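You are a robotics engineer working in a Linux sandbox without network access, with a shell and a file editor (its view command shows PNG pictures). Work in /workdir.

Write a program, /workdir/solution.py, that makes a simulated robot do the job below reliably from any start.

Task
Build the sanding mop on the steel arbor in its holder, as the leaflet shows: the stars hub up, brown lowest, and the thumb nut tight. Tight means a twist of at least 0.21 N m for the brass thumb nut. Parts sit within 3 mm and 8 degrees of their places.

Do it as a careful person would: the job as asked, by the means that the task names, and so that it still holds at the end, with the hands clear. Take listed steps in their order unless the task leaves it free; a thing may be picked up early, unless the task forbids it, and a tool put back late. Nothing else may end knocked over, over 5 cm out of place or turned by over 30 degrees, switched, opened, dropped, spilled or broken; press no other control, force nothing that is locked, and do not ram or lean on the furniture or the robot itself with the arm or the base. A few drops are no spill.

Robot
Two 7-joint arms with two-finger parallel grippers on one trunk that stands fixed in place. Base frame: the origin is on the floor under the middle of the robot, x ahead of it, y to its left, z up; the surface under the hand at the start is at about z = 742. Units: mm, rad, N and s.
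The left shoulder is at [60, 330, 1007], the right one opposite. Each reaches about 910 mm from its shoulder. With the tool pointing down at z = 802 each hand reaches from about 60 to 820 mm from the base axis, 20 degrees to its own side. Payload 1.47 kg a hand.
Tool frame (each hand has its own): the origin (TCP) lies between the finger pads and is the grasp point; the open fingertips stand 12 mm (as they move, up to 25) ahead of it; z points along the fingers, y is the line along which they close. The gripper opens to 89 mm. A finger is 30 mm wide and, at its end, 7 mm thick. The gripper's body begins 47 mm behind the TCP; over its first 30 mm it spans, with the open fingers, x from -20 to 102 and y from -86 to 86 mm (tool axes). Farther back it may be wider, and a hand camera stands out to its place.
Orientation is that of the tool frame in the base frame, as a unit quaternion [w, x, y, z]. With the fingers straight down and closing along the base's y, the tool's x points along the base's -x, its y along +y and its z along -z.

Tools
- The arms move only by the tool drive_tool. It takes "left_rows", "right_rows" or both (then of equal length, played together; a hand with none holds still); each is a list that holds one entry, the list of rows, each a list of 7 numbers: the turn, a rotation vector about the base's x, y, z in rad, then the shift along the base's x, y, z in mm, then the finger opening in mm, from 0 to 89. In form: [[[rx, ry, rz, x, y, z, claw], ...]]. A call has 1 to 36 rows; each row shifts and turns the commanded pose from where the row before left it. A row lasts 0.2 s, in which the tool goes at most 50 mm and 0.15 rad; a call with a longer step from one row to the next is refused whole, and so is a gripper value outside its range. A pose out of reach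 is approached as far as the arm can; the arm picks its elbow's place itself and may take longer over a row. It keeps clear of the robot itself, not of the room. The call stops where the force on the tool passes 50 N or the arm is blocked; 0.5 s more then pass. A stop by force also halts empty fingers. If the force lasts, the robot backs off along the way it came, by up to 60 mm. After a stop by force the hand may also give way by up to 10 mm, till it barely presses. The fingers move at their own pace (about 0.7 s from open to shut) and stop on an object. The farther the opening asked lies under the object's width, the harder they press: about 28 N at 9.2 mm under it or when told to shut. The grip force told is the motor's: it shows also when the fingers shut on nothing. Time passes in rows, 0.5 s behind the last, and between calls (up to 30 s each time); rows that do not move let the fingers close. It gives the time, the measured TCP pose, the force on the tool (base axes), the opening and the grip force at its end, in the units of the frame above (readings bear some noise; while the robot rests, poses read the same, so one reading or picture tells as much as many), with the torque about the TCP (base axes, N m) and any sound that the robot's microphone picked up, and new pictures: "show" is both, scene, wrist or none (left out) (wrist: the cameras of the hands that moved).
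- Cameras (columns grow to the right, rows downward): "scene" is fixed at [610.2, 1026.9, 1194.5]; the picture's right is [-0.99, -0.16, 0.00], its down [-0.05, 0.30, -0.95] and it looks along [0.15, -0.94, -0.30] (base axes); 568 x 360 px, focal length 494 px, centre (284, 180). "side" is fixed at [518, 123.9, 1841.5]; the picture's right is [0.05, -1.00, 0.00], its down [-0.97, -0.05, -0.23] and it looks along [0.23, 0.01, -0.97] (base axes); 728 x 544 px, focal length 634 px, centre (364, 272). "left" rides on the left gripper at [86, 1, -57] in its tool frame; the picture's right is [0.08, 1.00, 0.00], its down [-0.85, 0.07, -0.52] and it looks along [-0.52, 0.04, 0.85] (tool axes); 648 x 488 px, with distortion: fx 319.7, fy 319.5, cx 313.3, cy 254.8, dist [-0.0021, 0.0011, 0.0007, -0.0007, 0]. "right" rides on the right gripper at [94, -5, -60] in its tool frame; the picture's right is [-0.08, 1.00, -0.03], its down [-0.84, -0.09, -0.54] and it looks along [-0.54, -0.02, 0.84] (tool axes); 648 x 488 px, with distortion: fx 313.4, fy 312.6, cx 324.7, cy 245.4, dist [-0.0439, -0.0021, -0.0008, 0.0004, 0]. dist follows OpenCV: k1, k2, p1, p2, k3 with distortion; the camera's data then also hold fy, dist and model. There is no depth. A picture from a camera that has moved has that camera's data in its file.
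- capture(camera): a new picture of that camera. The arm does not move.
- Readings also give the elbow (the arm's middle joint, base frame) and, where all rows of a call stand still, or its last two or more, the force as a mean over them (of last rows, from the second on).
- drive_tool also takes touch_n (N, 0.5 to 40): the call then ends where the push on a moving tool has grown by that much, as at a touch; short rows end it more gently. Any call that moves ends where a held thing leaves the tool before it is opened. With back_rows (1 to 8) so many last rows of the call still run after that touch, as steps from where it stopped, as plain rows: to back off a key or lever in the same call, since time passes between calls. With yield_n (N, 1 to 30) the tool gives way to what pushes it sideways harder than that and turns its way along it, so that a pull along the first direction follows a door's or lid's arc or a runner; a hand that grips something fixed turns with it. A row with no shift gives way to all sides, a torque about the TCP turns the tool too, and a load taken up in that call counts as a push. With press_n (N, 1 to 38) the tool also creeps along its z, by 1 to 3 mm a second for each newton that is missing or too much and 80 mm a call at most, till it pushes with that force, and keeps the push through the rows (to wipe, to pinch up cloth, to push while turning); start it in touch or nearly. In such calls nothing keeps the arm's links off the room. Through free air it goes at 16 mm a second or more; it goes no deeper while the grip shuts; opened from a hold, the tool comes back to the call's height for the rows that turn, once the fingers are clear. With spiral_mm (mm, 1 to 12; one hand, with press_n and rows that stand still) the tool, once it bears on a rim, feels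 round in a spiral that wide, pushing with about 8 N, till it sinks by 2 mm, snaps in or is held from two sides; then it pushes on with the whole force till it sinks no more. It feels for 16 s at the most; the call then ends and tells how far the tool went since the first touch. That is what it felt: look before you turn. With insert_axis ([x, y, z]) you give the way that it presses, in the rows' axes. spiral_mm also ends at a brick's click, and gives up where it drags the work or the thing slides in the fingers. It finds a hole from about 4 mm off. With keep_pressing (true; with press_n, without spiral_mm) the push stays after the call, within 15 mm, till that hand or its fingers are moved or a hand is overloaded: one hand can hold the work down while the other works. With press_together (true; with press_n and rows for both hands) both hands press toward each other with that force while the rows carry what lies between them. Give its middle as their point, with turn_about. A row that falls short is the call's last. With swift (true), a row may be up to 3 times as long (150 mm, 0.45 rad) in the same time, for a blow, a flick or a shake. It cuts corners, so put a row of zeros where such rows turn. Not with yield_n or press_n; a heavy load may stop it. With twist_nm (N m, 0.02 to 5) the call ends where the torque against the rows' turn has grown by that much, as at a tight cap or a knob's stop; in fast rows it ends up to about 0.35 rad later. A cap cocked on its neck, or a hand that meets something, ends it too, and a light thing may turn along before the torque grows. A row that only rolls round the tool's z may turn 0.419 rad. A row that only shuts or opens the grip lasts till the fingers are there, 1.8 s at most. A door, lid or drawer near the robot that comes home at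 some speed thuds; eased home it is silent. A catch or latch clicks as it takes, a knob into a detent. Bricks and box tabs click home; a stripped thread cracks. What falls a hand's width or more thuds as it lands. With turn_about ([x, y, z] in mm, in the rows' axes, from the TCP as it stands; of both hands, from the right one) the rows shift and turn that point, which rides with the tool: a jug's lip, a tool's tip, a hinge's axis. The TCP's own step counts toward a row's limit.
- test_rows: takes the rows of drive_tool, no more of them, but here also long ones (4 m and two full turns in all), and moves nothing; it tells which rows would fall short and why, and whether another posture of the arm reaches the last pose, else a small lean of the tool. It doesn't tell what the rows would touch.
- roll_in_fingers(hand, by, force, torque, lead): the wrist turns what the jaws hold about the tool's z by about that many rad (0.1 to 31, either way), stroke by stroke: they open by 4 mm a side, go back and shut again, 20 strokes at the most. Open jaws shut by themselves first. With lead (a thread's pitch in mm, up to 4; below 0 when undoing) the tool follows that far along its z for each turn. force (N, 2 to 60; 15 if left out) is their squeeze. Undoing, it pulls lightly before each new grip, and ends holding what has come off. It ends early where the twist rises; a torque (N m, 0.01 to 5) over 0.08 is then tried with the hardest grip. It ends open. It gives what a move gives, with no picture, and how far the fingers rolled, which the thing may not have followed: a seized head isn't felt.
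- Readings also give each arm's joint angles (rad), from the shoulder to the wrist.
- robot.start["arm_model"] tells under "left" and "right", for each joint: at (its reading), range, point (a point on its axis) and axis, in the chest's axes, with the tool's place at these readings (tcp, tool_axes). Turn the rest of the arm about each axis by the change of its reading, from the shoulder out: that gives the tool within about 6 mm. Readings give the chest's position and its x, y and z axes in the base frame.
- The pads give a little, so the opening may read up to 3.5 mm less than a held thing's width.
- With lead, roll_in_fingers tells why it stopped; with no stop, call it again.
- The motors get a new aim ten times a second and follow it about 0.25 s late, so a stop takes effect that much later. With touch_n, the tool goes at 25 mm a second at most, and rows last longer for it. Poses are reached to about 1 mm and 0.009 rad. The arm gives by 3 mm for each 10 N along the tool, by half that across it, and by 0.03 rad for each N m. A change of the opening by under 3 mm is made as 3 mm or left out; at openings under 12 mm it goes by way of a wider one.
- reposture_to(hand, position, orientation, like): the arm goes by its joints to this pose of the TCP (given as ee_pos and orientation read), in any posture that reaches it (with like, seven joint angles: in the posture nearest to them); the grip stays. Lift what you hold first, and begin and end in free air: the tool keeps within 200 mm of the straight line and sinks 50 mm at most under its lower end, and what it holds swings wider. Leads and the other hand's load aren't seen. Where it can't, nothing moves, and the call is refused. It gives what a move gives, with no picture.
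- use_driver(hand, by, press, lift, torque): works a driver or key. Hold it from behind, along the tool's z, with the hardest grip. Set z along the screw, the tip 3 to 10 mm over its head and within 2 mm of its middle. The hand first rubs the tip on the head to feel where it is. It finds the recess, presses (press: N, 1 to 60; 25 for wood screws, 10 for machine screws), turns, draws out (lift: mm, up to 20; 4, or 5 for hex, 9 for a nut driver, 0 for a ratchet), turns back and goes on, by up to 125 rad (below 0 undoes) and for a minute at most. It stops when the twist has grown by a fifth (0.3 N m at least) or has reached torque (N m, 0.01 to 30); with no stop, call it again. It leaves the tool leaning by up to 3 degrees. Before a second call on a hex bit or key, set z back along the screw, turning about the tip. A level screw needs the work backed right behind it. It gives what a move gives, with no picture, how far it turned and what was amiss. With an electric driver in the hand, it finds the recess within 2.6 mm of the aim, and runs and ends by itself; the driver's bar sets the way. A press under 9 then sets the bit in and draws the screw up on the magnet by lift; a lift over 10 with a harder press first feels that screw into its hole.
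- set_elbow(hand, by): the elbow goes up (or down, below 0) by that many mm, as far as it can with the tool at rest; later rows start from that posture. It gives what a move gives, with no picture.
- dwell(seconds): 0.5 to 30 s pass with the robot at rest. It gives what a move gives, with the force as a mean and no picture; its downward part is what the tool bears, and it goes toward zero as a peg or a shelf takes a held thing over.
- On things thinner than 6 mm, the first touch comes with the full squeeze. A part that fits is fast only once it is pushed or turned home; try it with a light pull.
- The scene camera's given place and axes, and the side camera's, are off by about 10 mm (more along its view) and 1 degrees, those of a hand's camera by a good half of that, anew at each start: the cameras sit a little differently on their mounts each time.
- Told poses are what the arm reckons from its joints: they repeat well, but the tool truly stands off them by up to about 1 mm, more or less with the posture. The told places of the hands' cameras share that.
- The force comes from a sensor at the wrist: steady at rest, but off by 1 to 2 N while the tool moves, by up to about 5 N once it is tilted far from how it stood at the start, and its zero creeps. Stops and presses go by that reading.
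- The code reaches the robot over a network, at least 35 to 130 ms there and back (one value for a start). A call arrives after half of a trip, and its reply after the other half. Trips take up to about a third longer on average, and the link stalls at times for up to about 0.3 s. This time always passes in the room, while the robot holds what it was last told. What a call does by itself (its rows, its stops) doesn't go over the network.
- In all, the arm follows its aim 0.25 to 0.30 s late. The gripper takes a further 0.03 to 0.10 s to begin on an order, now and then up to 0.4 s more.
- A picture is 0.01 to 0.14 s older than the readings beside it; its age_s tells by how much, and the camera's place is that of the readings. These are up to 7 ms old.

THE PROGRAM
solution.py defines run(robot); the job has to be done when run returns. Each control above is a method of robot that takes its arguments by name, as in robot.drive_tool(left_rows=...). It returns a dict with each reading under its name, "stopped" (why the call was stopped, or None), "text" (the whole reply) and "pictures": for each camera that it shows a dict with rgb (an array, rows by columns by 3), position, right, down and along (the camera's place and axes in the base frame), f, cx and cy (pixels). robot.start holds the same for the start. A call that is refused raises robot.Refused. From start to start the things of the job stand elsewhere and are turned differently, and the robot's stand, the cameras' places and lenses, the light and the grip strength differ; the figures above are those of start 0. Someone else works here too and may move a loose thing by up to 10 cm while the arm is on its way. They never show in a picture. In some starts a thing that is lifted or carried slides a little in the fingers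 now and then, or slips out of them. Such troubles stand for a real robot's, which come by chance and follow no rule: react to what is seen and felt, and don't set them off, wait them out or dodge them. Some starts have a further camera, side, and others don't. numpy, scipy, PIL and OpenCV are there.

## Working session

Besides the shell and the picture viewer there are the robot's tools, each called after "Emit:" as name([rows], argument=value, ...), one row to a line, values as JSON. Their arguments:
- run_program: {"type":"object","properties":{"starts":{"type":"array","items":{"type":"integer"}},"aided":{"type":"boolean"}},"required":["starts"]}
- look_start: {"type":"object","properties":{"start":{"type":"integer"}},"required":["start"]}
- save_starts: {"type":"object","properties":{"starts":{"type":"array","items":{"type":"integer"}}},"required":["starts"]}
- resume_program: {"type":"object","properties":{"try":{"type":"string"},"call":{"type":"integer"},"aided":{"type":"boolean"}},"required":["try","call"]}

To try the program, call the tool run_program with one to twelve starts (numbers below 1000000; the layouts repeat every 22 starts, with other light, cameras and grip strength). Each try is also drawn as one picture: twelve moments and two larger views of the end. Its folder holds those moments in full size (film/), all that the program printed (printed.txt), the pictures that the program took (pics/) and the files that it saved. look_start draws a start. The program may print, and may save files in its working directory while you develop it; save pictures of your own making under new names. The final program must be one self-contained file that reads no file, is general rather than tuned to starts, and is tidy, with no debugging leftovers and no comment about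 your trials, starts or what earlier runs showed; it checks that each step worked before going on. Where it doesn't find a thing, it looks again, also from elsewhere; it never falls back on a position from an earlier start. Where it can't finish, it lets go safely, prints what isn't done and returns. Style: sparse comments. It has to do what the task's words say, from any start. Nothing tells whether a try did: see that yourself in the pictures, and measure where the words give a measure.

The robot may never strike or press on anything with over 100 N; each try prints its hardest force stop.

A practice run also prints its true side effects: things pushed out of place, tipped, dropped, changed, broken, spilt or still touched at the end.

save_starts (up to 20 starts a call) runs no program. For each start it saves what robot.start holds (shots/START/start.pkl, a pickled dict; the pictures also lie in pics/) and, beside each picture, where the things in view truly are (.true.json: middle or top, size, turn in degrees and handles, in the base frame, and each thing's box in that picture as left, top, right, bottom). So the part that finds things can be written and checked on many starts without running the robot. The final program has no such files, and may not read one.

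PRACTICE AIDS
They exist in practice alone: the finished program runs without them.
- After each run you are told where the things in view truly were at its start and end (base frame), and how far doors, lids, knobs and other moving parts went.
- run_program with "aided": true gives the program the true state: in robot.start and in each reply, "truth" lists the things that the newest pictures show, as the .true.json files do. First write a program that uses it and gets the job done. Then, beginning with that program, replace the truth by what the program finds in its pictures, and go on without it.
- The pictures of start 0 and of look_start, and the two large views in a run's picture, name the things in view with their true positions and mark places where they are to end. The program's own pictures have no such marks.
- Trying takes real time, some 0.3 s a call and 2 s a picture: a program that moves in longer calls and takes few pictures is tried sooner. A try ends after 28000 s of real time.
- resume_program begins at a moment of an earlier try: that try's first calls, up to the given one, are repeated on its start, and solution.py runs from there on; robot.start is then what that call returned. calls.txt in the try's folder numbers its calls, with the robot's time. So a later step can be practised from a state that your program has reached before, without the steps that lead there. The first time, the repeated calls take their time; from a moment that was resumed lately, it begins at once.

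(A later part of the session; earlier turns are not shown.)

```bash
cd /workdir; cat src/a_head.py src/f_job.py
```

```text
"""Builds the sanding mop on its arbor and tightens the thumb nut. Units: mm, rad, N, N m."""
import functools
import itertools
import math
from collections import namedtuple

import cv2
import numpy as np
from scipy.optimize import least_squares
from scipy.spatial.transform import Rotation as Rot

# width: across the wall that the jaws take; foot: where that wall begins above the part's underside.
Shape = namedtuple("Shape", "radius height width foot")
STARS = ("brown star", "red star", "orange star", "yellow star")
UPTURNED = {"upturned " + star: star for star in STARS}
SHAPES = {"flange": Shape(19, 10, 38, 0), "spacer": Shape(20, 9, 40, 0), "nut": Shape(15, 12, 30, 1),
          **{star: Shape(45, 13, 27, 3.5) for star in STARS}, **{star: Shape(45, 13, 87, 9) for star in UPTURNED}}
ORDER = ("flange", "brown star", "spacer", "red star", "spacer", "orange star", "spacer", "yellow star",
         "flange", "nut")
HOLDER_HALF, ARBOR_RADIUS = 40, 4
# Heights above the bench.
HOLDER_TOP, COLLAR_TOP, NUT_START, ARBOR_TOP = 40, 43, 149, 157
TRAVEL, HOVER, SKIM = 203, 70, 28
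SEATS = COLLAR_TOP + np.cumsum([0] + [SHAPES[kind].height for kind in ORDER])
BENCH_ABOUT = 742
PITCH, TWIST, PROOF_TWIST = 1.25, 0.3, 0.25
JAW_ROOM = 14
SHOULDERS = {"left": np.array([60.0, 330.0, 1007.0]), "right": np.array([60.0, -330.0, 1007.0])}


    """A step went wrong but may be begun anew."""


class Stuck(Exception):
    """The job can't be finished."""


Grasp = namedtuple("Grasp", "arm kind roll lean room")
# lean: the hand's lean when the part is level; rise: the TCP's height above the part's underside;
# offset: the part's axis in the tool's x and y.
Hold = namedtuple("Hold", "arm kind lean rise offset")
ROLLS = np.linspace(-2.88, 2.88, 25)
LEANS = (0.0, 0.15, 0.3, 0.42, 0.54, 0.66, 0.8, 0.95, -0.15, -0.3, -0.42)


class Job:
    def __init__(self, robot):
        self.robot, self.bench = robot, Bench()
        self.arm, self.helper = Arm(robot, "left"), Arm(robot, "right")
        self.busy = self.hold = self.astray = None
        self.first_views = {hand: [] for hand in SHOULDERS}
        self.hold_ups = 0

    def build(self):
        self.persist(self.find_arbor)
        self.search(lambda: not any(map(self.bench.lacks, SHAPES)))
        self.persist(self.make_room)
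        for index in range(len(ORDER)):
            self.persist(self.fit, index)

    @staticmethod
    def persist(step, *details):
        for tries_left in reversed(range(8)):
            try:
                return step(*details)
            except Again as why:
                if not tries_left:
                    raise Stuck(why) from why
                print(f"Trying again: {why}.")

    # Moving

    def move(self, arm, place, roll=None, lean=None, **options):
        came = arm.aim
        went = arm.go(place, roll, lean, **options)
        self.check_hold()
        if not went or np.linalg.norm(arm.pos - place) > 8:
            back = came - arm.pos
            arm.go(arm.pos + back * min(1, 40 / (np.linalg.norm(back) + 1)), step=10)
            self.hold_ups += "touch_n" not in options
            raise (Again if self.hold_ups < 3 else Stuck)(f"the {arm.name} arm was held up on its way")

    def check_hold(self):
        hold = self.hold
        if hold and not hold.arm.holds(hold.kind):
            self.hold, self.astray = None, (hold.kind, hold.arm.pos[:2])
            raise Again(f"the {hold.kind} slipped out of the fingers")

    def rise(self, arm):
        low, high = (at_height(arm.aim[:2], self.bench.top + height) for height in (HOVER, TRAVEL))
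        if arm.pos[2] < high[2] - 3:
            high = arm.handy(high, arm.roll, arm.lean)
            if arm.pos[2] < low[2] - 10 and apart(high, low) > 20:
                self.move(arm, arm.handy(low, arm.roll, arm.lean), step=15)
            self.move(arm, high, step=25)

    def park(self, arm):
        self.rise(arm)
        self.move(arm, arm.out(385, 0.25, 1100), lean=0, aloft=True)

    def travel(self, arm, place, roll=0.0, lean=0.0, claw=None):
        if self.busy is not arm:
            self.park(self.helper if arm is self.arm else self.arm)
            self.busy = arm
        self.rise(arm)
        place = arm.handy(at_height(place[:2], max([self.bench.top + TRAVEL, *place[2:]])), roll, lean)
        self.move(arm, place, roll, lean, claw=claw, aloft=not self.hold)

    # Looking

    def view(self, arm):
        return View(self.robot.capture(camera=arm.name)["pictures"][arm.name], arm.name, self.bench.mounts)

    def look(self, arm):
        view = self.view(arm)
        if arm.name not in self.bench.trued:
            self.first_views[arm.name].append(view)
        return view, self.bench.note(view)

    def look_down(self, arm, distance, heading):
        self.travel(arm, arm.out(distance, heading, 1130), 0, min(0.55, (distance - 370) / 270), claw=89)
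        return self.look(arm)[0]

    def look_round(self, arm, xy, rolls, height=TRAVEL, lean=0.0):
        """Views of a place from several sides."""
        views = []
        for roll in math.copysign(1, arm.roll) * np.array(rolls):
            aside = height * math.sin(lean) * turned(arm.heading(xy) + roll)[:, 0]
            self.travel(arm, at_height(xy + aside, self.bench.top + height), roll, lean, claw=89)
            views.append(self.look(arm)[0])
        return views

    def look_closely(self, xy):
        return self.look_round(self.arm, xy, (2, 0, -2), 300, 0.27)

    def search(self, found):
        """Looks over the bench from one place after another until found() holds."""
        for distance, heading in ((490, -0.2), (490, 0.3), (490, -0.75), (430, -0.45), (430, 0.3), (600, 0.1),
                                  (600, -0.5), (450, -1.0)):
            if not found():
                self.persist(self.look_down, self.arm, distance, heading)
        return found()

    def survey(self):
        """Finds the holder from above and makes sure of it from either side."""
        for arm, distance, heading in ((self.arm, 490, -0.2), (self.arm, 490, -0.7), (self.arm, 490, 0.25),
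                                       (self.arm, 430, -0.3), (self.arm, 620, -0.3), (self.helper, 490, -0.2)):
            guess = max(self.look_for_holder(arm, distance, heading), key=lambda block: block.contrast, default=None)
            if guess:
                heading = np.clip(arm.side * arm.heading(guess.xy), -0.45, 0.1)
                blocks = [block for aside in (0.4, -0.4) for block in self.look_for_holder(arm, 490, heading + aside)
                          if apart(block.xy, guess.xy) < 30]
                if blocks:
                    return blocks[-1].xy
        raise Stuck("the arbor's holder wasn't found")

    def look_for_holder(self, arm, distance, heading):
        view = self.look_down(arm, distance, heading)
        self.bench.true_cameras()
        return find_holder(view, self.bench.top)

    def find_arbor(self):
        bench = self.bench
        if bench.arbor is None:
            bench.arbor = self.survey()
        over = at_height(bench.arbor, bench.top + ARBOR_TOP + 30)
        if self.helper.overreach(over) < self.arm.overreach(over) - 50:
            self.arm, self.helper = self.helper, self.arm
            for heading in (-0.2, -0.7):
                self.look_down(self.arm, 490, heading)
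        if self.arm.overreach(over) > 20:
            raise Stuck("the arbor stands beyond the arms' reach")
        self.measure_arbor()

    def measure_arbor(self):
        """Sights the shaft from three sides by rolling the hand over it, so that the camera's errors cancel."""
        arm, bench = self.arm, self.bench
        views = self.look_round(arm, bench.arbor, (2, -2, 0))
        if arm.name not in bench.trued:
            bench.review(self.first_views[arm.name])
        blocks = [fit_holder(view, bench.arbor, bench.top) for view in views]
        middle = np.median([block.xy for block in blocks], 0)
        aimed, bench.arbor = apart(middle, bench.arbor) < 12, middle
        if not aimed or np.median([block.contrast for block in blocks]) < 0.07:
            raise Again("the holder wasn't seen clearly")
        bench.holder = max(blocks, key=lambda block: block.contrast)._replace(xy=middle)
        across, offsets = zip(*(fit_shaft(view, middle, bench.top + 100, bench.top + ARBOR_TOP - 5) for view in views))
        *shift, bias = np.linalg.solve(np.c_[across, np.ones(3)], offsets)
        if np.linalg.norm(shift) < 2.5 and abs(bias) < 1.5:
            bench.arbor = middle + shift

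    def sees_on_arbor(self, kind, height):
        bench, shape = self.bench, SHAPES[kind]
        self.rise(self.arm)
        if apart(self.arm.pos, bench.arbor) > 5 or self.arm.width < shape.width + 20:
            self.travel(self.arm, bench.arbor, claw=shape.width + 24)
        view = self.view(self.arm)
        if kind in STARS:
            circle = fit_middle(view, kind, bench.arbor, bench.top + height)[0]
        else:
            circle = fit_circle(view, bench.arbor, bench.top + height + shape.height, shape.radius, 2.5, different)
        return (circle is not None and circle.cover > 0.6 and apart(circle.xy, bench.arbor) < 2
                and abs(2 * circle.radius - shape.width) < 2)

    def offset_in_hand(self, kind, rise):
        arm, view = self.arm, self.view(self.arm)
        tcp = view.told_place - arm.axes @ arm.eye
        circle, mark = fit_middle(view, kind, tcp[:2], tcp[2] - rise)
        if circle is None or circle.cover < 0.4:
            return None
        return ((at_height(circle.xy, tcp[2] - rise + mark) - tcp) @ arm.axes)[:2]

    # Picking up and putting down

    @staticmethod
    def grasp_place(grasp, lie):
        """The TCP's place that puts the fingertips' lowest edge just over the foot of the part's wall."""
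        shape, axes = SHAPES[grasp.kind], grasp.arm.axes_at(lie.base, grasp.roll, grasp.lean)
        lean = math.asin(axes[:, 0] @ lie.up)
        side, ahead = math.copysign(1, lean), (axes[:, 0] - math.sin(lean) * lie.up) / math.cos(lean)
        if grasp.kind in UPTURNED:
            # The rim is wider than the jaws, so the pads stop short of its middle.
            return lie.base + 4 * ahead + shape.foot * lie.up - axes @ [-15, 0, fingertips(89)]
        inset = 2.2 / max(math.tan(abs(lean)), 2.2 / 15)
        edge = lie.base - side * inset * ahead + (shape.foot + 1.8) * lie.up
        return edge - axes @ [-15 * side, 0, fingertips(shape.width)]

    def plan(self, kind, lie, part=None, arms=None, leans=(0.0,), built=None):
        """The easiest grasp that leaves room round the hand, or None. Upright and by the working hand by default."""
        bench, options, best, least = self.bench, [], None, math.inf
        for arm, roll, lean in itertools.product(arms or [self.arm], ROLLS, leans):
            along_pads, across_pads, _ = lie.up @ arm.axes_at(lie.base, roll, lean)
            if along_pads > -0.45 and abs(across_pads) < 0.13 and apart(lie.base, arm.shoulder) > 200:
                effort = 4 * abs(roll - 0.1 * arm.side) + 42 * abs(along_pads) + 22 * (arm is self.helper)
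                options.append((effort, Grasp(arm, kind, roll, lean, 0)))
        for effort, grasp in sorted(options, key=lambda option: option[0]):
            if effort > least:
                break
            pose = self.grasp_place(grasp, lie), grasp.roll, grasp.lean
            bend, twist = grasp.arm.wrist_angles(*pose)
            if grasp.arm.overreach(*pose) > 0 or abs(twist) > 2.9:
                continue
            room = bench.clearance(grasp.arm.outline(kind, *pose), built, part)
            risks = 14 - room, bench.beyond(grasp.arm.hand_at(kind, *pose)[:, :2]).max() + 15, 0.5 - bend
            cost = effort + np.maximum(risks, 0) @ [2, 0.15, 20]
            if room > 2 and cost < least:
                best, least = grasp._replace(room=room), cost
        return best

    def pick(self, part, grasp):
        arm, bench, kind = grasp.arm, self.bench, part.kind
        if arm.name not in bench.trued:
            self.look_down(arm, 490, -0.7)
            self.look_round(arm, part.xy, (1.8, -1.8, 0), 290)
            bench.review(self.first_views[arm.name])
        self.travel(arm, self.grasp_place(grasp, bench.flat_at(part.xy)), grasp.roll, grasp.lean,
                    claw=SHAPES[kind].width + JAW_ROOM)
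        known = set(bench.parts())
        for close in (False, True):
            if close:
                above = at_height(self.grasp_place(grasp, bench.flat_at(part.xy))[:2], bench.top + HOVER)
                guard = {"step": 5, "touch_n": 6} if grasp.room < 10 else {"step": 22}
                self.move(arm, arm.handy(above, grasp.roll, grasp.lean), **guard)
            shown = self.look(arm)[1]
            part.there &= part in shown or not close and len(part.sightings) > 1
            if not part.there or part.kind != kind:
                raise Again(f"the {kind} wasn't where it had been seen")
            if any(other not in known and apart(other.xy, part.xy) < SHAPES[other.kind].radius + 50 for other in shown):
                raise Again(f"something came to lie beside the {kind}")
        bench.true_cameras()
        seen = shown[part]
        self.seize(grasp, bench.flat_at(seen.view.meet(seen.ray, bench.top + seen.mark)), 2)
        part.there = False
        if arm is self.arm and not grasp.lean:
            self.hold = self.hold._replace(offset=self.offset_in_hand(kind, self.hold.rise))
        self.draw_out(part.xy, 18)

    def seize(self, grasp, lie, shortfall):
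        arm, kind, place = grasp.arm, grasp.kind, self.grasp_place(grasp, lie)
        self.astray = kind, lie.base[:2]
        if not arm.go(place, step=5, touch_n=5) and arm.pos[2] > place[2] + shortfall:
            raise Again(f"the fingers met something over the {kind}")
        arm.jaws(SHAPES[kind].width - 10)
        if not arm.holds(kind):
            arm.jaws(SHAPES[kind].width + JAW_ROOM)
            raise Again(f"the fingers didn't get a true hold of the {kind}")
        lean = math.asin(arm.axes_at(place, grasp.roll, grasp.lean)[:, 0] @ lie.up)
        self.hold, self.astray = Hold(arm, kind, lean, arm.pos[2] - lie.base[2], None), None

    def draw_out(self, xy, lift):
        """Takes the held part out from under the mop's stars."""
        arm, away = self.hold.arm, xy - self.bench.arbor
        overhang = SHAPES[STARS[0]].radius + SHAPES[self.hold.kind].radius + 10 - np.linalg.norm(away)
        if overhang > 0:
            place = arm.aim + at_height(overhang * away / np.linalg.norm(away), lift)
            self.move(arm, arm.handy(place, arm.roll, arm.lean), step=6)

    def can_skim(self, grasp, above):
        """Whether the held part can be carried there just over the other parts."""
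        arm, shape = grasp.arm, SHAPES[grasp.kind]
        begin = at_height(arm.aim[:2], above[2]), arm.roll, arm.lean
        for pose in arm.path(begin, (above, grasp.roll, grasp.lean), 20):
            load = at_height(pose[0][:2] + (shape.radius + 5) * SPOKES, self.bench.top + SKIM)
            room = self.bench.clearance(np.concatenate([arm.outline(grasp.kind, *pose), load]))
            if room < 6 or arm.wrist_angles(*pose)[0] < 0.45:
                return False
        return True

    def choose_spot(self):
        """A free spot where the working hand can take the part upright; if possible, one with a low way to it."""
        bench, (arm, kind, lean, *_), choices = self.bench, self.hold, []
        for spot in bench.free_spots(SHAPES[kind].radius):
            if 340 < apart(spot, self.arm.shoulder) < 660 and all(apart(spot, other) > 40 for other, *_ in choices):
                grasp = self.plan(kind, bench.flat_at(spot), arms=[arm], leans=[lean])
                if grasp and grasp.room > 8:
                    low = arm.pos[2] < bench.top + HOVER
                    if low and self.can_skim(grasp, self.grasp_place(grasp, bench.flat_at(spot)) + [0, 0, SKIM]):
                        return spot, grasp, True
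                    choices.append((spot, grasp, False))
                    if not low or len(choices) > 12:
                        break
        if not choices:
            raise Stuck(f"there is no free spot for the {kind}")
        return choices[0]

    def put_down(self):
        spot, grasp, low = self.choose_spot()
        arm, shape, place = grasp.arm, SHAPES[grasp.kind], self.grasp_place(grasp, self.bench.flat_at(spot))
        if low:
            self.move(arm, at_height(arm.aim[:2], place[2] + SKIM), step=10)
        else:
            if grasp.lean > 0.31:
                # Leaning less on the way keeps the wrist from straightening, which swings the elbow out.
                self.travel(arm, at_height(spot, self.bench.top + TRAVEL + 25), grasp.roll, 0.3)
            self.travel(arm, place, grasp.roll, grasp.lean)
            self.look(arm)
            if self.bench.room_at(spot) < shape.radius + 8:
                raise Again(f"the spot for the {grasp.kind} was taken")
        self.move(arm, place + [0, 0, SKIM], grasp.roll, step=22)
        arm.go(place - [0, 0, 4], step=2.5, touch_n=4)
        self.check_hold()
        self.hold, self.astray = None, (grasp.kind, spot) if grasp.kind in UPTURNED else None
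        arm.jaws(shape.width + JAW_ROOM)
        self.rise(arm)
        self.look(arm)

    def turn_over(self):
        """Stands the star that is held by its rim on edge, a little past upright, and lets it topple hub up."""
        bench, (arm, kind, level, *_) = self.bench, self.hold
        for spot, roll in itertools.product(bench.free_spots(SHAPES[kind].radius + 15), (1.6, -1.6)):
            pose = at_height(spot, bench.top + 60), roll, level + 1.78
            if 340 < apart(spot, arm.shoulder) < 560 and bench.clearance(arm.outline(kind, *pose)) > 8:
                break
        else:
            raise Stuck(f"there is no room to turn the {UPTURNED[kind]} over")
        high = at_height(spot, bench.top + TRAVEL + 40)
        self.travel(arm, high, roll, level)
        self.move(arm, high, *pose[1:])
        self.move(arm, pose[0] + [0, 0, 40], step=20)
        arm.go(pose[0], step=3, touch_n=3)
        self.hold, self.astray = None, (kind, spot)
        arm.jaws(89)
        self.move(arm, high, step=15)
        self.move(arm, high, roll, 0)

    def retrieve(self, kind, near):
        """Finds a part that fell or was missed and, unless it lies flat and free on the bench, lays it there."""
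        bench, views = self.bench, self.look_closely(near)
        found = self.search(lambda: not bench.lacks(kind))
        bench.true_cameras()
        far = [part for part in bench.parts(kind) if apart(part.xy, near) > 220]
        sure = [part for part in bench.parts(kind) if part in far or len(part.sightings) > 1 and bench.lies_free(part)]
        if bench.lacks(kind, far if kind in STARS else sure):
            lie = bench.fallen(views, kind, near, [] if kind in STARS else sure)
            if lie is None:
                if not found:
                    # It may hang on the arbor's tip, from where a push sends it down.
                    self.feels_seated(bench.built)
                    raise Again(f"the {kind} wasn't found again")
            elif lie.base[2] > bench.top + 4 or all(apart(part.xy, lie.base) > 3 for part in sure):
                for part in bench.parts(kind):
                    part.there = kind not in STARS and (part in sure or apart(part.xy, lie.base) > 35)
                self.lift_fallen(kind, lie)
        self.astray = None

    def lift_fallen(self, kind, lie):
        arms, grasp = [self.arm, self.helper], None
        if lie.up[2] < 0:
            kind, lie = "upturned " + kind, Lie(lie.base + SHAPES[kind].height * lie.up, -lie.up)
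            grasp = self.plan(kind, lie, arms=arms, leans=[-0.25])
        grasp = grasp or self.plan(kind, lie._replace(base=lie.base + [0, 0, 6]), arms=arms, leans=LEANS)
        if not grasp:
            raise Stuck(f"the hands can't get at the fallen {kind}")
        arm, place = grasp.arm, self.grasp_place(grasp, lie)
        if kind in UPTURNED:
            place += at_height(12 * turned(arm.heading(place) + grasp.roll)[:, 0], 0)
        self.travel(arm, place + [0, 0, 50], grasp.roll, grasp.lean, claw=SHAPES[kind].width + JAW_ROOM)
        if kind in UPTURNED:
            arm.go(place, step=5, touch_n=5)
        else:
            lie = lie._replace(base=lie.base - [0, 0, 3])
        self.seize(grasp, lie, 10)
        self.draw_out(lie.base[:2], 4)
        self.rise(arm)

    def tidy_up(self):
        """Lays what is held or has fallen flat on the bench, a star hub up."""
        for _ in range(4):
            if self.astray:
                kind, near = self.astray
                self.retrieve(UPTURNED.get(kind, kind), near)
            if self.hold and self.hold.kind in UPTURNED and self.hold.lean < -0.15:
                self.turn_over()
            elif self.hold:
                self.put_down()

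    def candidates(self, kind):
        return sorted(self.bench.parts(kind), key=lambda part: apart(part.xy, self.bench.arbor))

    def make_room(self):
        """Moves away those parts beside the holder that the growing mop would keep the hand from."""
        self.tidy_up()
        for index, kind in reversed(list(enumerate(ORDER))):
            for part in self.candidates(kind)[ORDER[:index].count(kind):][:1]:
                now, later = (self.plan(kind, self.bench.flat_at(part.xy), part, built=built) for built in (0, index))
                if now and (later.room if later else 0) < min(7, now.room - 2):
                    self.pick(part, now)
                    self.put_down()

    def take(self, kind):
        """Gets the part upright into the working hand, by way of a better spot where need be."""
        for _ in range(3):
            self.tidy_up()
            if not self.search(lambda: self.bench.parts(kind)):
                raise Stuck(f"the {kind} wasn't found")
            part = self.candidates(kind)[0]
            lie = self.bench.flat_at(part.xy)
            grasp = self.plan(kind, lie, part) or self.plan(kind, lie, part, [self.arm, self.helper], LEANS)
            if not grasp:
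                around = [other for other in self.bench.parts() if apart(other.xy, part.xy) < 130]
                self.look_closely(part.xy)
                for other in around:
                    other.there &= len(other.sightings) > 1
                raise Again(f"the hands can't get at the {kind}")
            self.pick(part, grasp)
            if self.hold.offset is not None:
                return
        raise Again(f"the {kind} couldn't be taken upright")

    # Building

    def fit(self, index):
        kind = ORDER[index]
        try:
            self.take(kind)
            self.thread(index)
        except Again:
            fell_here = self.astray and apart(self.astray[1], self.bench.arbor) < 60
            if not fell_here or not self.sees_on_arbor(kind, NUT_START if kind == "nut" else SEATS[index]):
                raise
            self.astray = None
        if kind == "nut":
            self.tighten()
        elif not self.sees_on_arbor(kind, SEATS[index]) and not self.feels_seated(index):
            raise Stuck(f"the {kind} didn't go down to its place on the arbor")
        self.bench.built = index + 1

    def thread(self, index):
        arm, bench, kind, hold = self.arm, self.bench, ORDER[index], self.hold
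        self.travel(arm, bench.arbor)
        offset = self.offset_in_hand(kind, hold.rise)
        if offset is None or np.linalg.norm(offset - hold.offset) > 1.2:
            raise Again(f"the {kind} slid in the fingers")
        xy, tip = bench.arbor - offset[0] * arm.axes[:2, 0], bench.top + ARBOR_TOP + hold.rise
        self.move(arm, at_height(xy, tip + 5), step=6, touch_n=4)
        arm.go(at_height(xy, tip - 12), step=1.5, touch_n=3)
        self.check_hold()
        if arm.pos[2] > tip - 4.5:
            arm.press(8, spiral_mm=4)
            self.check_hold()
            if arm.pos[2] > tip - 4.5:
                raise Again(f"the {kind} didn't go over the arbor's tip")
        if kind == "nut":
            arm.press(5)
            self.check_hold()
            self.hold = None
            return
        # The palm stays clear of the arbor's tip; the lowest parts slide the rest of the way.
        lowest = bench.top + max(ARBOR_TOP - 42, SEATS[index] + hold.rise - 2)
        arm.go(at_height(arm.aim[:2], lowest), 0, 0, step=4, touch_n=6)
        self.hold = None
        arm.jaws(SHAPES[kind].width + 24)

    def feels_seated(self, index):
        """Pushes lightly on the top part, with a fingertip on each side of the arbor, and checks its height."""
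        arm, bench = self.arm, self.bench
        self.travel(arm, bench.arbor, claw=18)
        due = bench.top + SEATS[index + 1] + fingertips(18)
        arm.go(at_height(bench.arbor, max(bench.top + ARBOR_TOP - 42, due - 6)), step=1.5, touch_n=6)
        felt = arm.pos[2]
        self.rise(arm)
        return abs(felt - due) < 3 or self.sees_on_arbor(ORDER[index], SEATS[index])

    def tighten(self):
        """Runs the nut down till the twist rises, then proves it with a fresh grip."""
        arm, bench, width, turns, twist = self.arm, self.bench, SHAPES["nut"].width, 0.0, TWIST
        for _ in range(8):
            if not arm.holds("nut"):
                underside = bench.top + max(NUT_START - turns * PITCH, SEATS[-2])
                arm.go(at_height(bench.arbor, underside + 3 + fingertips(width)), lean=0, step=3, touch_n=4)
            rolled, reached = arm.screw(twist)
            if arm.width < width - 3:
                self.astray = "nut", bench.arbor
                raise Again("the nut fell off the arbor")
            if reached and twist == PROOF_TWIST:
                break
            turns += rolled / (2 * math.pi)
            if reached or NUT_START - (turns - 2) * PITCH < SEATS[-2]:
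                twist = PROOF_TWIST
        else:
            raise Stuck("the nut didn't come tight")
        if not self.feels_seated(len(ORDER) - 1):
            raise Stuck("the nut bound before it reached the flange")

    def finish(self):
        """Lays down what is still held and takes the hand clear."""
        try:
            if self.hold:
                self.persist(lambda: self.hold and self.put_down())
            if self.busy:
                if self.busy.width > self.busy.claw + 5:
                    self.busy.jaws(self.busy.width + JAW_ROOM)
                self.persist(self.park, self.busy)
        except (Stuck, self.robot.Refused) as why:
            print(f"The hands aren't clear: {why}.")


def run(robot):
    job = Job(robot)
    try:
        job.build()
        print("The mop is built and its nut is tight.")
    except (Stuck, Again, robot.Refused) as why:
        print(f"Not finished: {why}. Not fitted: {', '.join(ORDER[job.bench.built:])}.")
    job.finish()
```

```bash
cd /workdir; cat src/b_vision.py src/c_find.py
```

```text
def ring(count):
    angles = np.arange(count) * 2 * math.pi / count
    return np.stack([np.cos(angles), np.sin(angles)], 1)


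def at_height(xy, z):
    xy = np.asarray(xy, float)
    return np.concatenate([xy, np.broadcast_to(z, xy.shape[:-1])[..., None]], -1)


def grid(middle, half, step):
    ticks = np.arange(-half, half + step / 2, step)
    return np.stack(np.meshgrid(ticks, ticks, indexing="ij"), -1) + middle


def turned(angle):
    return np.array([[math.cos(angle), -math.sin(angle)], [math.sin(angle), math.cos(angle)]])


def apart(a, b):
    return math.hypot(a[0] - b[0], a[1] - b[1])


class View:
    """A hand camera's picture. mounts holds each camera's shift and turn from where it is told to be."""

    def __init__(self, picture, hand, mounts):
        self.hand, self.mounts = hand, mounts
        self.image = np.asarray(picture["rgb"], np.float32) + 6
        self.bench = bench_tones(self.image)
        self.told_place = np.array(picture["position"], float)
        self.told_axes = np.stack([picture["right"], picture["down"], picture["along"]], 1).astype(float)
        self.lens = np.array([[picture["f"], 0, picture["cx"]],
                              [0, picture.get("fy", picture["f"]), picture["cy"]], [0, 0, 1]])
        self.dist = np.array(picture.get("dist", np.zeros(5)), float)

    def pose(self):
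        mount = self.mounts[self.hand]
        return self.told_place + self.told_axes @ mount[:3], self.told_axes @ cv2.Rodrigues(mount[3:])[0]

    def project(self, points):
        place, axes = self.pose()
        x, y, z = np.moveaxis((points - place) @ axes, -1, 0)
        x, y = x / np.maximum(z, 1), y / np.maximum(z, 1)
        k1, k2, p1, p2, k3 = self.dist
        r = x * x + y * y
        gain = 1 + r * (k1 + r * (k2 + r * k3))
        bent = np.stack([x * gain + 2 * p1 * x * y + p2 * (r + 2 * x * x),
                         y * gain + p1 * (r + 2 * y * y) + 2 * p2 * x * y], -1)
        pixels = bent * self.lens.diagonal()[:2] + self.lens[:2, 2]
        return np.where(((z > 1) & (r < 3))[..., None], pixels, -9.0)

    def sample(self, points):
        pixels = self.project(points).astype(np.float32)
        return cv2.remap(self.image, pixels, None, cv2.INTER_LINEAR, borderValue=(math.nan,) * 3)

    def plan(self, centre, z, half, step):
        """The level plane at z as seen from above, and the place of each of its pixels."""
        places = grid(centre, half, step)
        return self.sample(at_height(places, z)), places

    def ray(self, point):
        place, axes = self.pose()
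        return (point - place) @ axes

    def meet(self, ray, z):
        place, axes = self.pose()
        way = axes @ ray
        return (place + way * (z - place[2]) / way[2])[:2]

    def slant(self, xy, z):
        """How far a point seems to shift on a level plane for each mm that it stands above it."""
        place = self.pose()[0]
        return (xy - place[:2]) / (place[2] - z)

    def warmer(self, step):
        return step[..., 0] - math.exp(self.bench[0]) * step[..., 1]

    def shows_bench(self, points):
        warm, blue, light = np.moveaxis(tones(self.sample(points)) - self.bench, -1, 0)
        return (np.abs(warm) < 0.1) & (np.abs(blue) < 0.13) & (light > -0.7) & (light < 0.3)

    def grain(self, xy, z):
        return np.linalg.norm(at_height(xy, z) - self.pose()[0]) / self.lens[0, 0]


Circle = namedtuple("Circle", "xy radius cover inside outside")
SPOKES = ring(48)


def tones(rgb):
    """Log colours: warm (red over green), blue (blue over green) and light."""
    return np.log(rgb) @ np.float32([[1, 0, 0.5], [-1, -1, 0.5], [0, 1, 0]])


def darker(step):
    return -step[..., :2].mean(-1)


def different(step):
    return np.linalg.norm(step - 0.6 * step.mean(-1, keepdims=True), axis=-1)


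def blacker(step):
    return 0.7 * step[..., 2] - step[..., 0]


def fit_circle(view, xy, z, radius, slack, contrast, wall=0.0):
    """Fits the outline of a level disc, or of a cylinder of height wall whose middle is at z."""
    blur = max(0.6 * view.grain(xy, z), 0.35)
    gap = max(2, round(blur / 0.25))
    bulge = np.abs(SPOKES @ view.slant(xy, z)) * wall / 2
    offsets = np.arange(-round(4 * slack) - gap, round(4 * slack) + gap + 1) * 0.25
    design = np.c_[SPOKES, np.ones(len(SPOKES))]
    for _ in range(3):
        reach = (radius + bulge)[:, None] + offsets
        strip = view.sample(at_height(xy + SPOKES[:, None] * reach[..., None], z))
        if np.isnan(strip).mean() > 0.6:
            return None
        step = np.nan_to_num(strip[:, :-2 * gap] - strip[:, 2 * gap:]) / np.nanmean(strip)
        edge = cv2.GaussianBlur(contrast(step), (0, 0), gap / 2, sigmaY=0.6)
        best = edge.argmax(1)
        found, strength = offsets[gap:-gap][best], edge.max(1)
        trust = (best > 0) & (best < edge.shape[1] - 1) & (strength > max(0.03, 0.3 * np.median(strength)))
        if trust.sum() < 12:
            return None
        fit = np.array([0, 0, np.median(found[trust])])
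        for scale in (6, 3, 2, 1, 1):
            weight = trust / (1 + ((found - design @ fit) / (scale * blur)) ** 2)
            fit = np.linalg.lstsq(design * weight[:, None], found * weight, rcond=None)[0]
        if np.linalg.norm(fit[:2]) > 2 * slack:
            return None
        xy = xy + fit[:2]
    good = trust & (np.abs(found - design @ fit) < 0.4 + blur)
    if good.sum() < 12:
        return None
    reach = np.stack([np.full_like(bulge, 0.62 * radius), radius + bulge + 8], 1)[good]
    colours = view.sample(at_height(xy + SPOKES[good, None] * reach[..., None], z))
    inside, outside = np.ma.median(np.ma.masked_invalid(tones(colours)), 0).filled(math.nan)
    return Circle(xy, radius + fit[2], good.mean(), inside, outside)


def bench_tones(image):
    pixels = tones(cv2.blur(image, (5, 5))[::4, ::4].reshape(-1, 3))
    pixels = pixels[pixels[:, 2] > math.log(40)]
    return np.median(pixels[pixels[:, 0] <= np.percentile(pixels[:, 0], 45)], 0)


def annulus(inner, outer, step):
    ticks = np.arange(-math.ceil(outer / step), math.ceil(outer / step) + 1) * step
    r = np.hypot(*np.meshgrid(ticks, ticks))
    mask = ((r >= inner) & (r <= outer)).astype(np.float32)
    return mask / mask.sum()


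def peaks(score, least, window, most):
    top = cv2.dilate(score, np.ones((window, window), np.uint8))
    found = np.argwhere((score == top) & (score > least))
    return sorted(map(tuple, found), key=lambda cell: -score[cell])[:most]


# ray aims at the point of the part's axis that lies mark above its underside.
Sighting = namedtuple("Sighting", "kind xy mark ray view rim")
Block = namedtuple("Block", "xy yaw contrast")
# The middle of a part's underside, and the way its axis points.
Lie = namedtuple("Lie", "base up")
# A star's tones less those of the bench round it.
STAR_TONES = dict(zip(STARS, [(0.6, -0.13, -0.3), (1.22, 0.0, -0.15), (0.8, -0.75, 0.35), (0.33, -0.95, 0.6)]))


def fit_middle(view, kind, xy, base, slack=2.4):
    """Fits a star's hub or another part's bore; also gives the circle's height above the part's underside."""
    shape = SHAPES[kind]
    if kind in STARS:
        return fit_circle(view, xy, base + 9, 13.3, slack + 1.5, blacker, 8), 9
    return fit_circle(view, xy, base + shape.height, 4.2, slack, darker), shape.height


def on_bench(view, rim):
    warm, blue, light = rim.outside - view.bench
    return abs(warm) < 0.13 and abs(blue) < 0.16 and -0.9 < light < 0.4


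def woodiness(rim):
    """Spacers are a little wider and yellower than flanges."""
    return rim.radius - 19.35 + 2 * (rim.inside[0] - rim.inside[1] - 0.13)


def sight_star(view, xy, base):
    rim = fit_circle(view, xy, base + 3, 45, 10, view.warmer)
    if rim is None or not 41 < rim.radius < 50.5 or rim.cover < 0.45:
        return None
    hub, mark = fit_middle(view, STARS[0], rim.xy, base)
    if hub is None or hub.cover < 0.5 or apart(hub.xy, rim.xy) > 4 or hub.inside[2] > rim.inside[2]:
        return None
    miss = {kind: np.linalg.norm((rim.inside - rim.outside - STAR_TONES[kind]) * [1, 0.4, 0.8]) for kind in STARS}
    kind = min(miss, key=miss.get)
    if not miss[kind] < 0.45:
        return None
    xy, mark = (rim.xy, 3) if rim.cover > 0.85 else (hub.xy, mark)
    return Sighting(kind, xy, mark, view.ray(at_height(xy, base + mark)), view, rim)


def sight_small(view, xy, base):
    bore, mark = fit_middle(view, "flange", xy, base)
    if bore is None or bore.cover < 0.5 or not 2.8 < bore.radius < 5.8:
        return None
    rim = fit_circle(view, bore.xy, base + mark, 17.5, 5, different)
    if rim is None or rim.cover < max(0.45, 1.35 - bore.cover):
        return None
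    if apart(rim.xy, bore.xy) > 3 or bore.inside[2] > rim.inside[2] - 0.12:
        return None
    warm, _, light = rim.inside - rim.outside
    if rim.radius < 17.1:
        kind = "nut" if warm > 0.1 else None
    else:
        kind = None if light < 0.1 else "spacer" if woodiness(rim) > 0 else "flange"
    if kind is None or abs(rim.radius / SHAPES[kind].radius - 1) > 0.13:
        return None
    ray, mark = view.ray(at_height(bore.xy, base + mark)), SHAPES[kind].height
    return Sighting(kind, view.meet(ray, base + mark), mark, ray, view, rim)


def fit_holder(view, xy, base):
    """Fits the outline of the square block; contrast is that of its weakest side."""
    shifts, along = np.arange(-21, 21.1, 0.5), np.linspace(-32, 32, 13)
    to_camera, best = view.pose()[0][:2] - xy, (0, xy, 0, 0)
    for yaw in np.radians(np.arange(0, 90, 2)):
        normals = ring(4) @ turned(yaw).T
        sides = []
        for normal, tangent in zip(normals, np.roll(normals, 1, 0)):
            z = base if normal @ to_camera > HOLDER_HALF else base + HOLDER_TOP
            points = xy + along[:, None, None] * tangent + (HOLDER_HALF + shifts)[:, None] * normal
            warm = np.clip(tones(view.sample(at_height(points, z)))[..., 0] - view.bench[0], 0, 0.4)
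            sides.append(np.maximum(np.nan_to_num(warm[:, :-8] - warm[:, 8:]).mean(0), 0))
        pairs = [np.stack([sides[i], sides[i + 2][::-1]]) for i in (0, 1)]
        picks = [pair.prod(0).argmax() for pair in pairs]
        edges = np.concatenate([pair[:, pick] for pair, pick in zip(pairs, picks)])
        if edges.prod() > best[0]:
            best = edges.prod(), xy + shifts[4:-4][picks] @ normals[:2], yaw, edges.min()
    return Block(*best[1:])


def fit_shaft(view, xy, low, high):
    """The level direction across the line of sight, and how far along it the shaft stands from xy."""
    sight = xy - view.pose()[0][:2]
    across = np.array([-sight[1], sight[0]]) / np.linalg.norm(sight)
    offsets, heights = np.arange(-80, 81) * 0.1, np.arange(low, high, 0.5)
    strip = view.sample(at_height(np.tile(xy + offsets[:, None] * across, (len(heights), 1, 1)), heights[:, None]))
    strip = cv2.GaussianBlur(np.nan_to_num(np.log(strip)), (0, 0), 1.5, sigmaY=3)
    edge = np.sqrt(np.linalg.norm(np.gradient(strip, axis=1), axis=-1)).mean(0)
    span = round(20 * ARBOR_RADIUS)
    return across, offsets[(edge[:-span] * edge[span:]).argmax() + span // 2]


def find_parts(view, base):
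    """The parts that lie flat on the bench, whose top is at base."""
    step, middle = 1.5, view.meet(np.array([0, 0, 1.0]), base)
    image, places = view.plan(middle, base + 10, min(1.3 * (view.pose()[0][2] - base), 520), step)
    warm, blue, light = cv2.split(np.nan_to_num(tones(image) - view.bench))

    def mean(channel, inner, outer):
        return cv2.filter2D(channel, -1, annulus(inner, outer, step))

    tint = warm + 0.5 * np.abs(blue) + 0.2 * light
    discs = mean(warm, 19, 40) - 0.4 * mean(warm, 0, 11) - 0.6 * mean(warm, 51, 60)
    bores = (mean(light, 7, 13) - mean(light, 0, 3.3)) * (mean(tint, 7, 13) - mean(tint, 25, 31) > 0.05)
    found = []
    for sight, cells in ((sight_star, peaks(discs, 0.08, 41, 10)), (sight_small, peaks(bores, 0.1, 15, 40))):
        for cell in cells:
            new = sight(view, places[cell], base)
            if new and on_bench(view, new.rim) and all(apart(new.xy, old.xy) > 15 for old in found):
                found.append(new)
    return found


def is_wooden(view, block, base):
    """Tells the holder from a star by its even, pale top."""
    top = tones(view.sample(at_height(block.xy + grid(0, 32, 4) @ turned(block.yaw).T, base + HOLDER_TOP)))
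    warm, blue, light = np.median(np.nan_to_num(top - view.bench), (0, 1))
    return 0.15 < warm < 0.6 and blue > -0.5 and light > -0.15


def find_holder(view, base):
    step, middle = 3.0, view.meet(np.array([0, 0, 1.0]), base)
    image, places = view.plan(middle, base + HOLDER_TOP / 2, 520, step)
    warm = np.clip(np.nan_to_num(tones(image)[..., 0] - view.bench[0]), 0, 0.35)
    score = cv2.filter2D(warm, -1, annulus(0, 38, step)) - cv2.filter2D(warm, -1, annulus(60, 75, step))
    fits = [fit_holder(view, places[cell], base) for cell in peaks(score, 0.1, 21, 8)]
    return [fit for fit in fits if fit.contrast > 0.05 and is_wooden(view, fit, base)]


def find_fallen(views, kind, colour, low, high, allowed):
    """How a part lies, at any height or tilt between two corners, by sampling ever closer round the best poses."""
    shape, random = SHAPES[kind], np.random.default_rng(0)

    def frames(poses):
        return Rot.from_rotvec(at_height(poses[:, 3:], 0)).as_matrix().transpose(0, 2, 1)

    def shades(view, poses, axes, radius, up=0):
        points = poses[:, None, :3] + at_height(radius * SPOKES[::2], up) @ axes
        return np.nan_to_num(tones(view.sample(points)) - view.bench)

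    def like(shade):
        return 1 / (1 + (((shade - colour) / [0.25, 0.35, 1.2]) ** 2).sum(-1) ** 2)

    def edge(one, other):
        return np.tanh(4 * np.linalg.norm((one - other) * [1, 0.7, 0.5], axis=-1))

    def score(view, poses, axes, blur):
        radii = 2, 0.55 * shape.radius, shape.radius - blur, shape.radius + blur
        core, face, rim, outside = (shades(view, poses, axes, radius) for radius in radii)
        return (like(face) * (0.2 + edge(face, core))).mean(1) * (like(rim) * (0.1 + edge(rim, outside))).mean(1)

    poses = random.uniform([*low, -0.4, -0.4], [*high, 0.4, 0.4], (20000, 5))
    for spread in np.geomspace(7, 0.3, 14):
        poses = poses[allowed(poses[:, :2]) & (poses[:, 2] > low[2] - 4) & (np.hypot(*poses[:, 3:].T) < 0.95)]
        axes = frames(poses)
        scores = np.mean([score(view, poses, axes, 1 + 0.4 * spread) for view in views], 0)
        best = poses[np.argsort(-scores)[:round(40 + 25 * spread ** 2)]]
        scatter = spread * np.array([1, 1, 2, 0.05, 0.05])
        poses = np.concatenate([best, *random.normal(best, scatter, (12, *best.shape))])
    if scores.max() < 0.3:
        return None
    best = best[:1]
    up = frames(best)[0, 2]
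    if kind in STARS and max(like(shades(view, best, frames(best), 11, 11)).mean() for view in views) > 0.35:
        up = -up
    return Lie(best[0, :3] - up * ((shape.foot if kind in STARS else shape.height) - 1.8), up)
```

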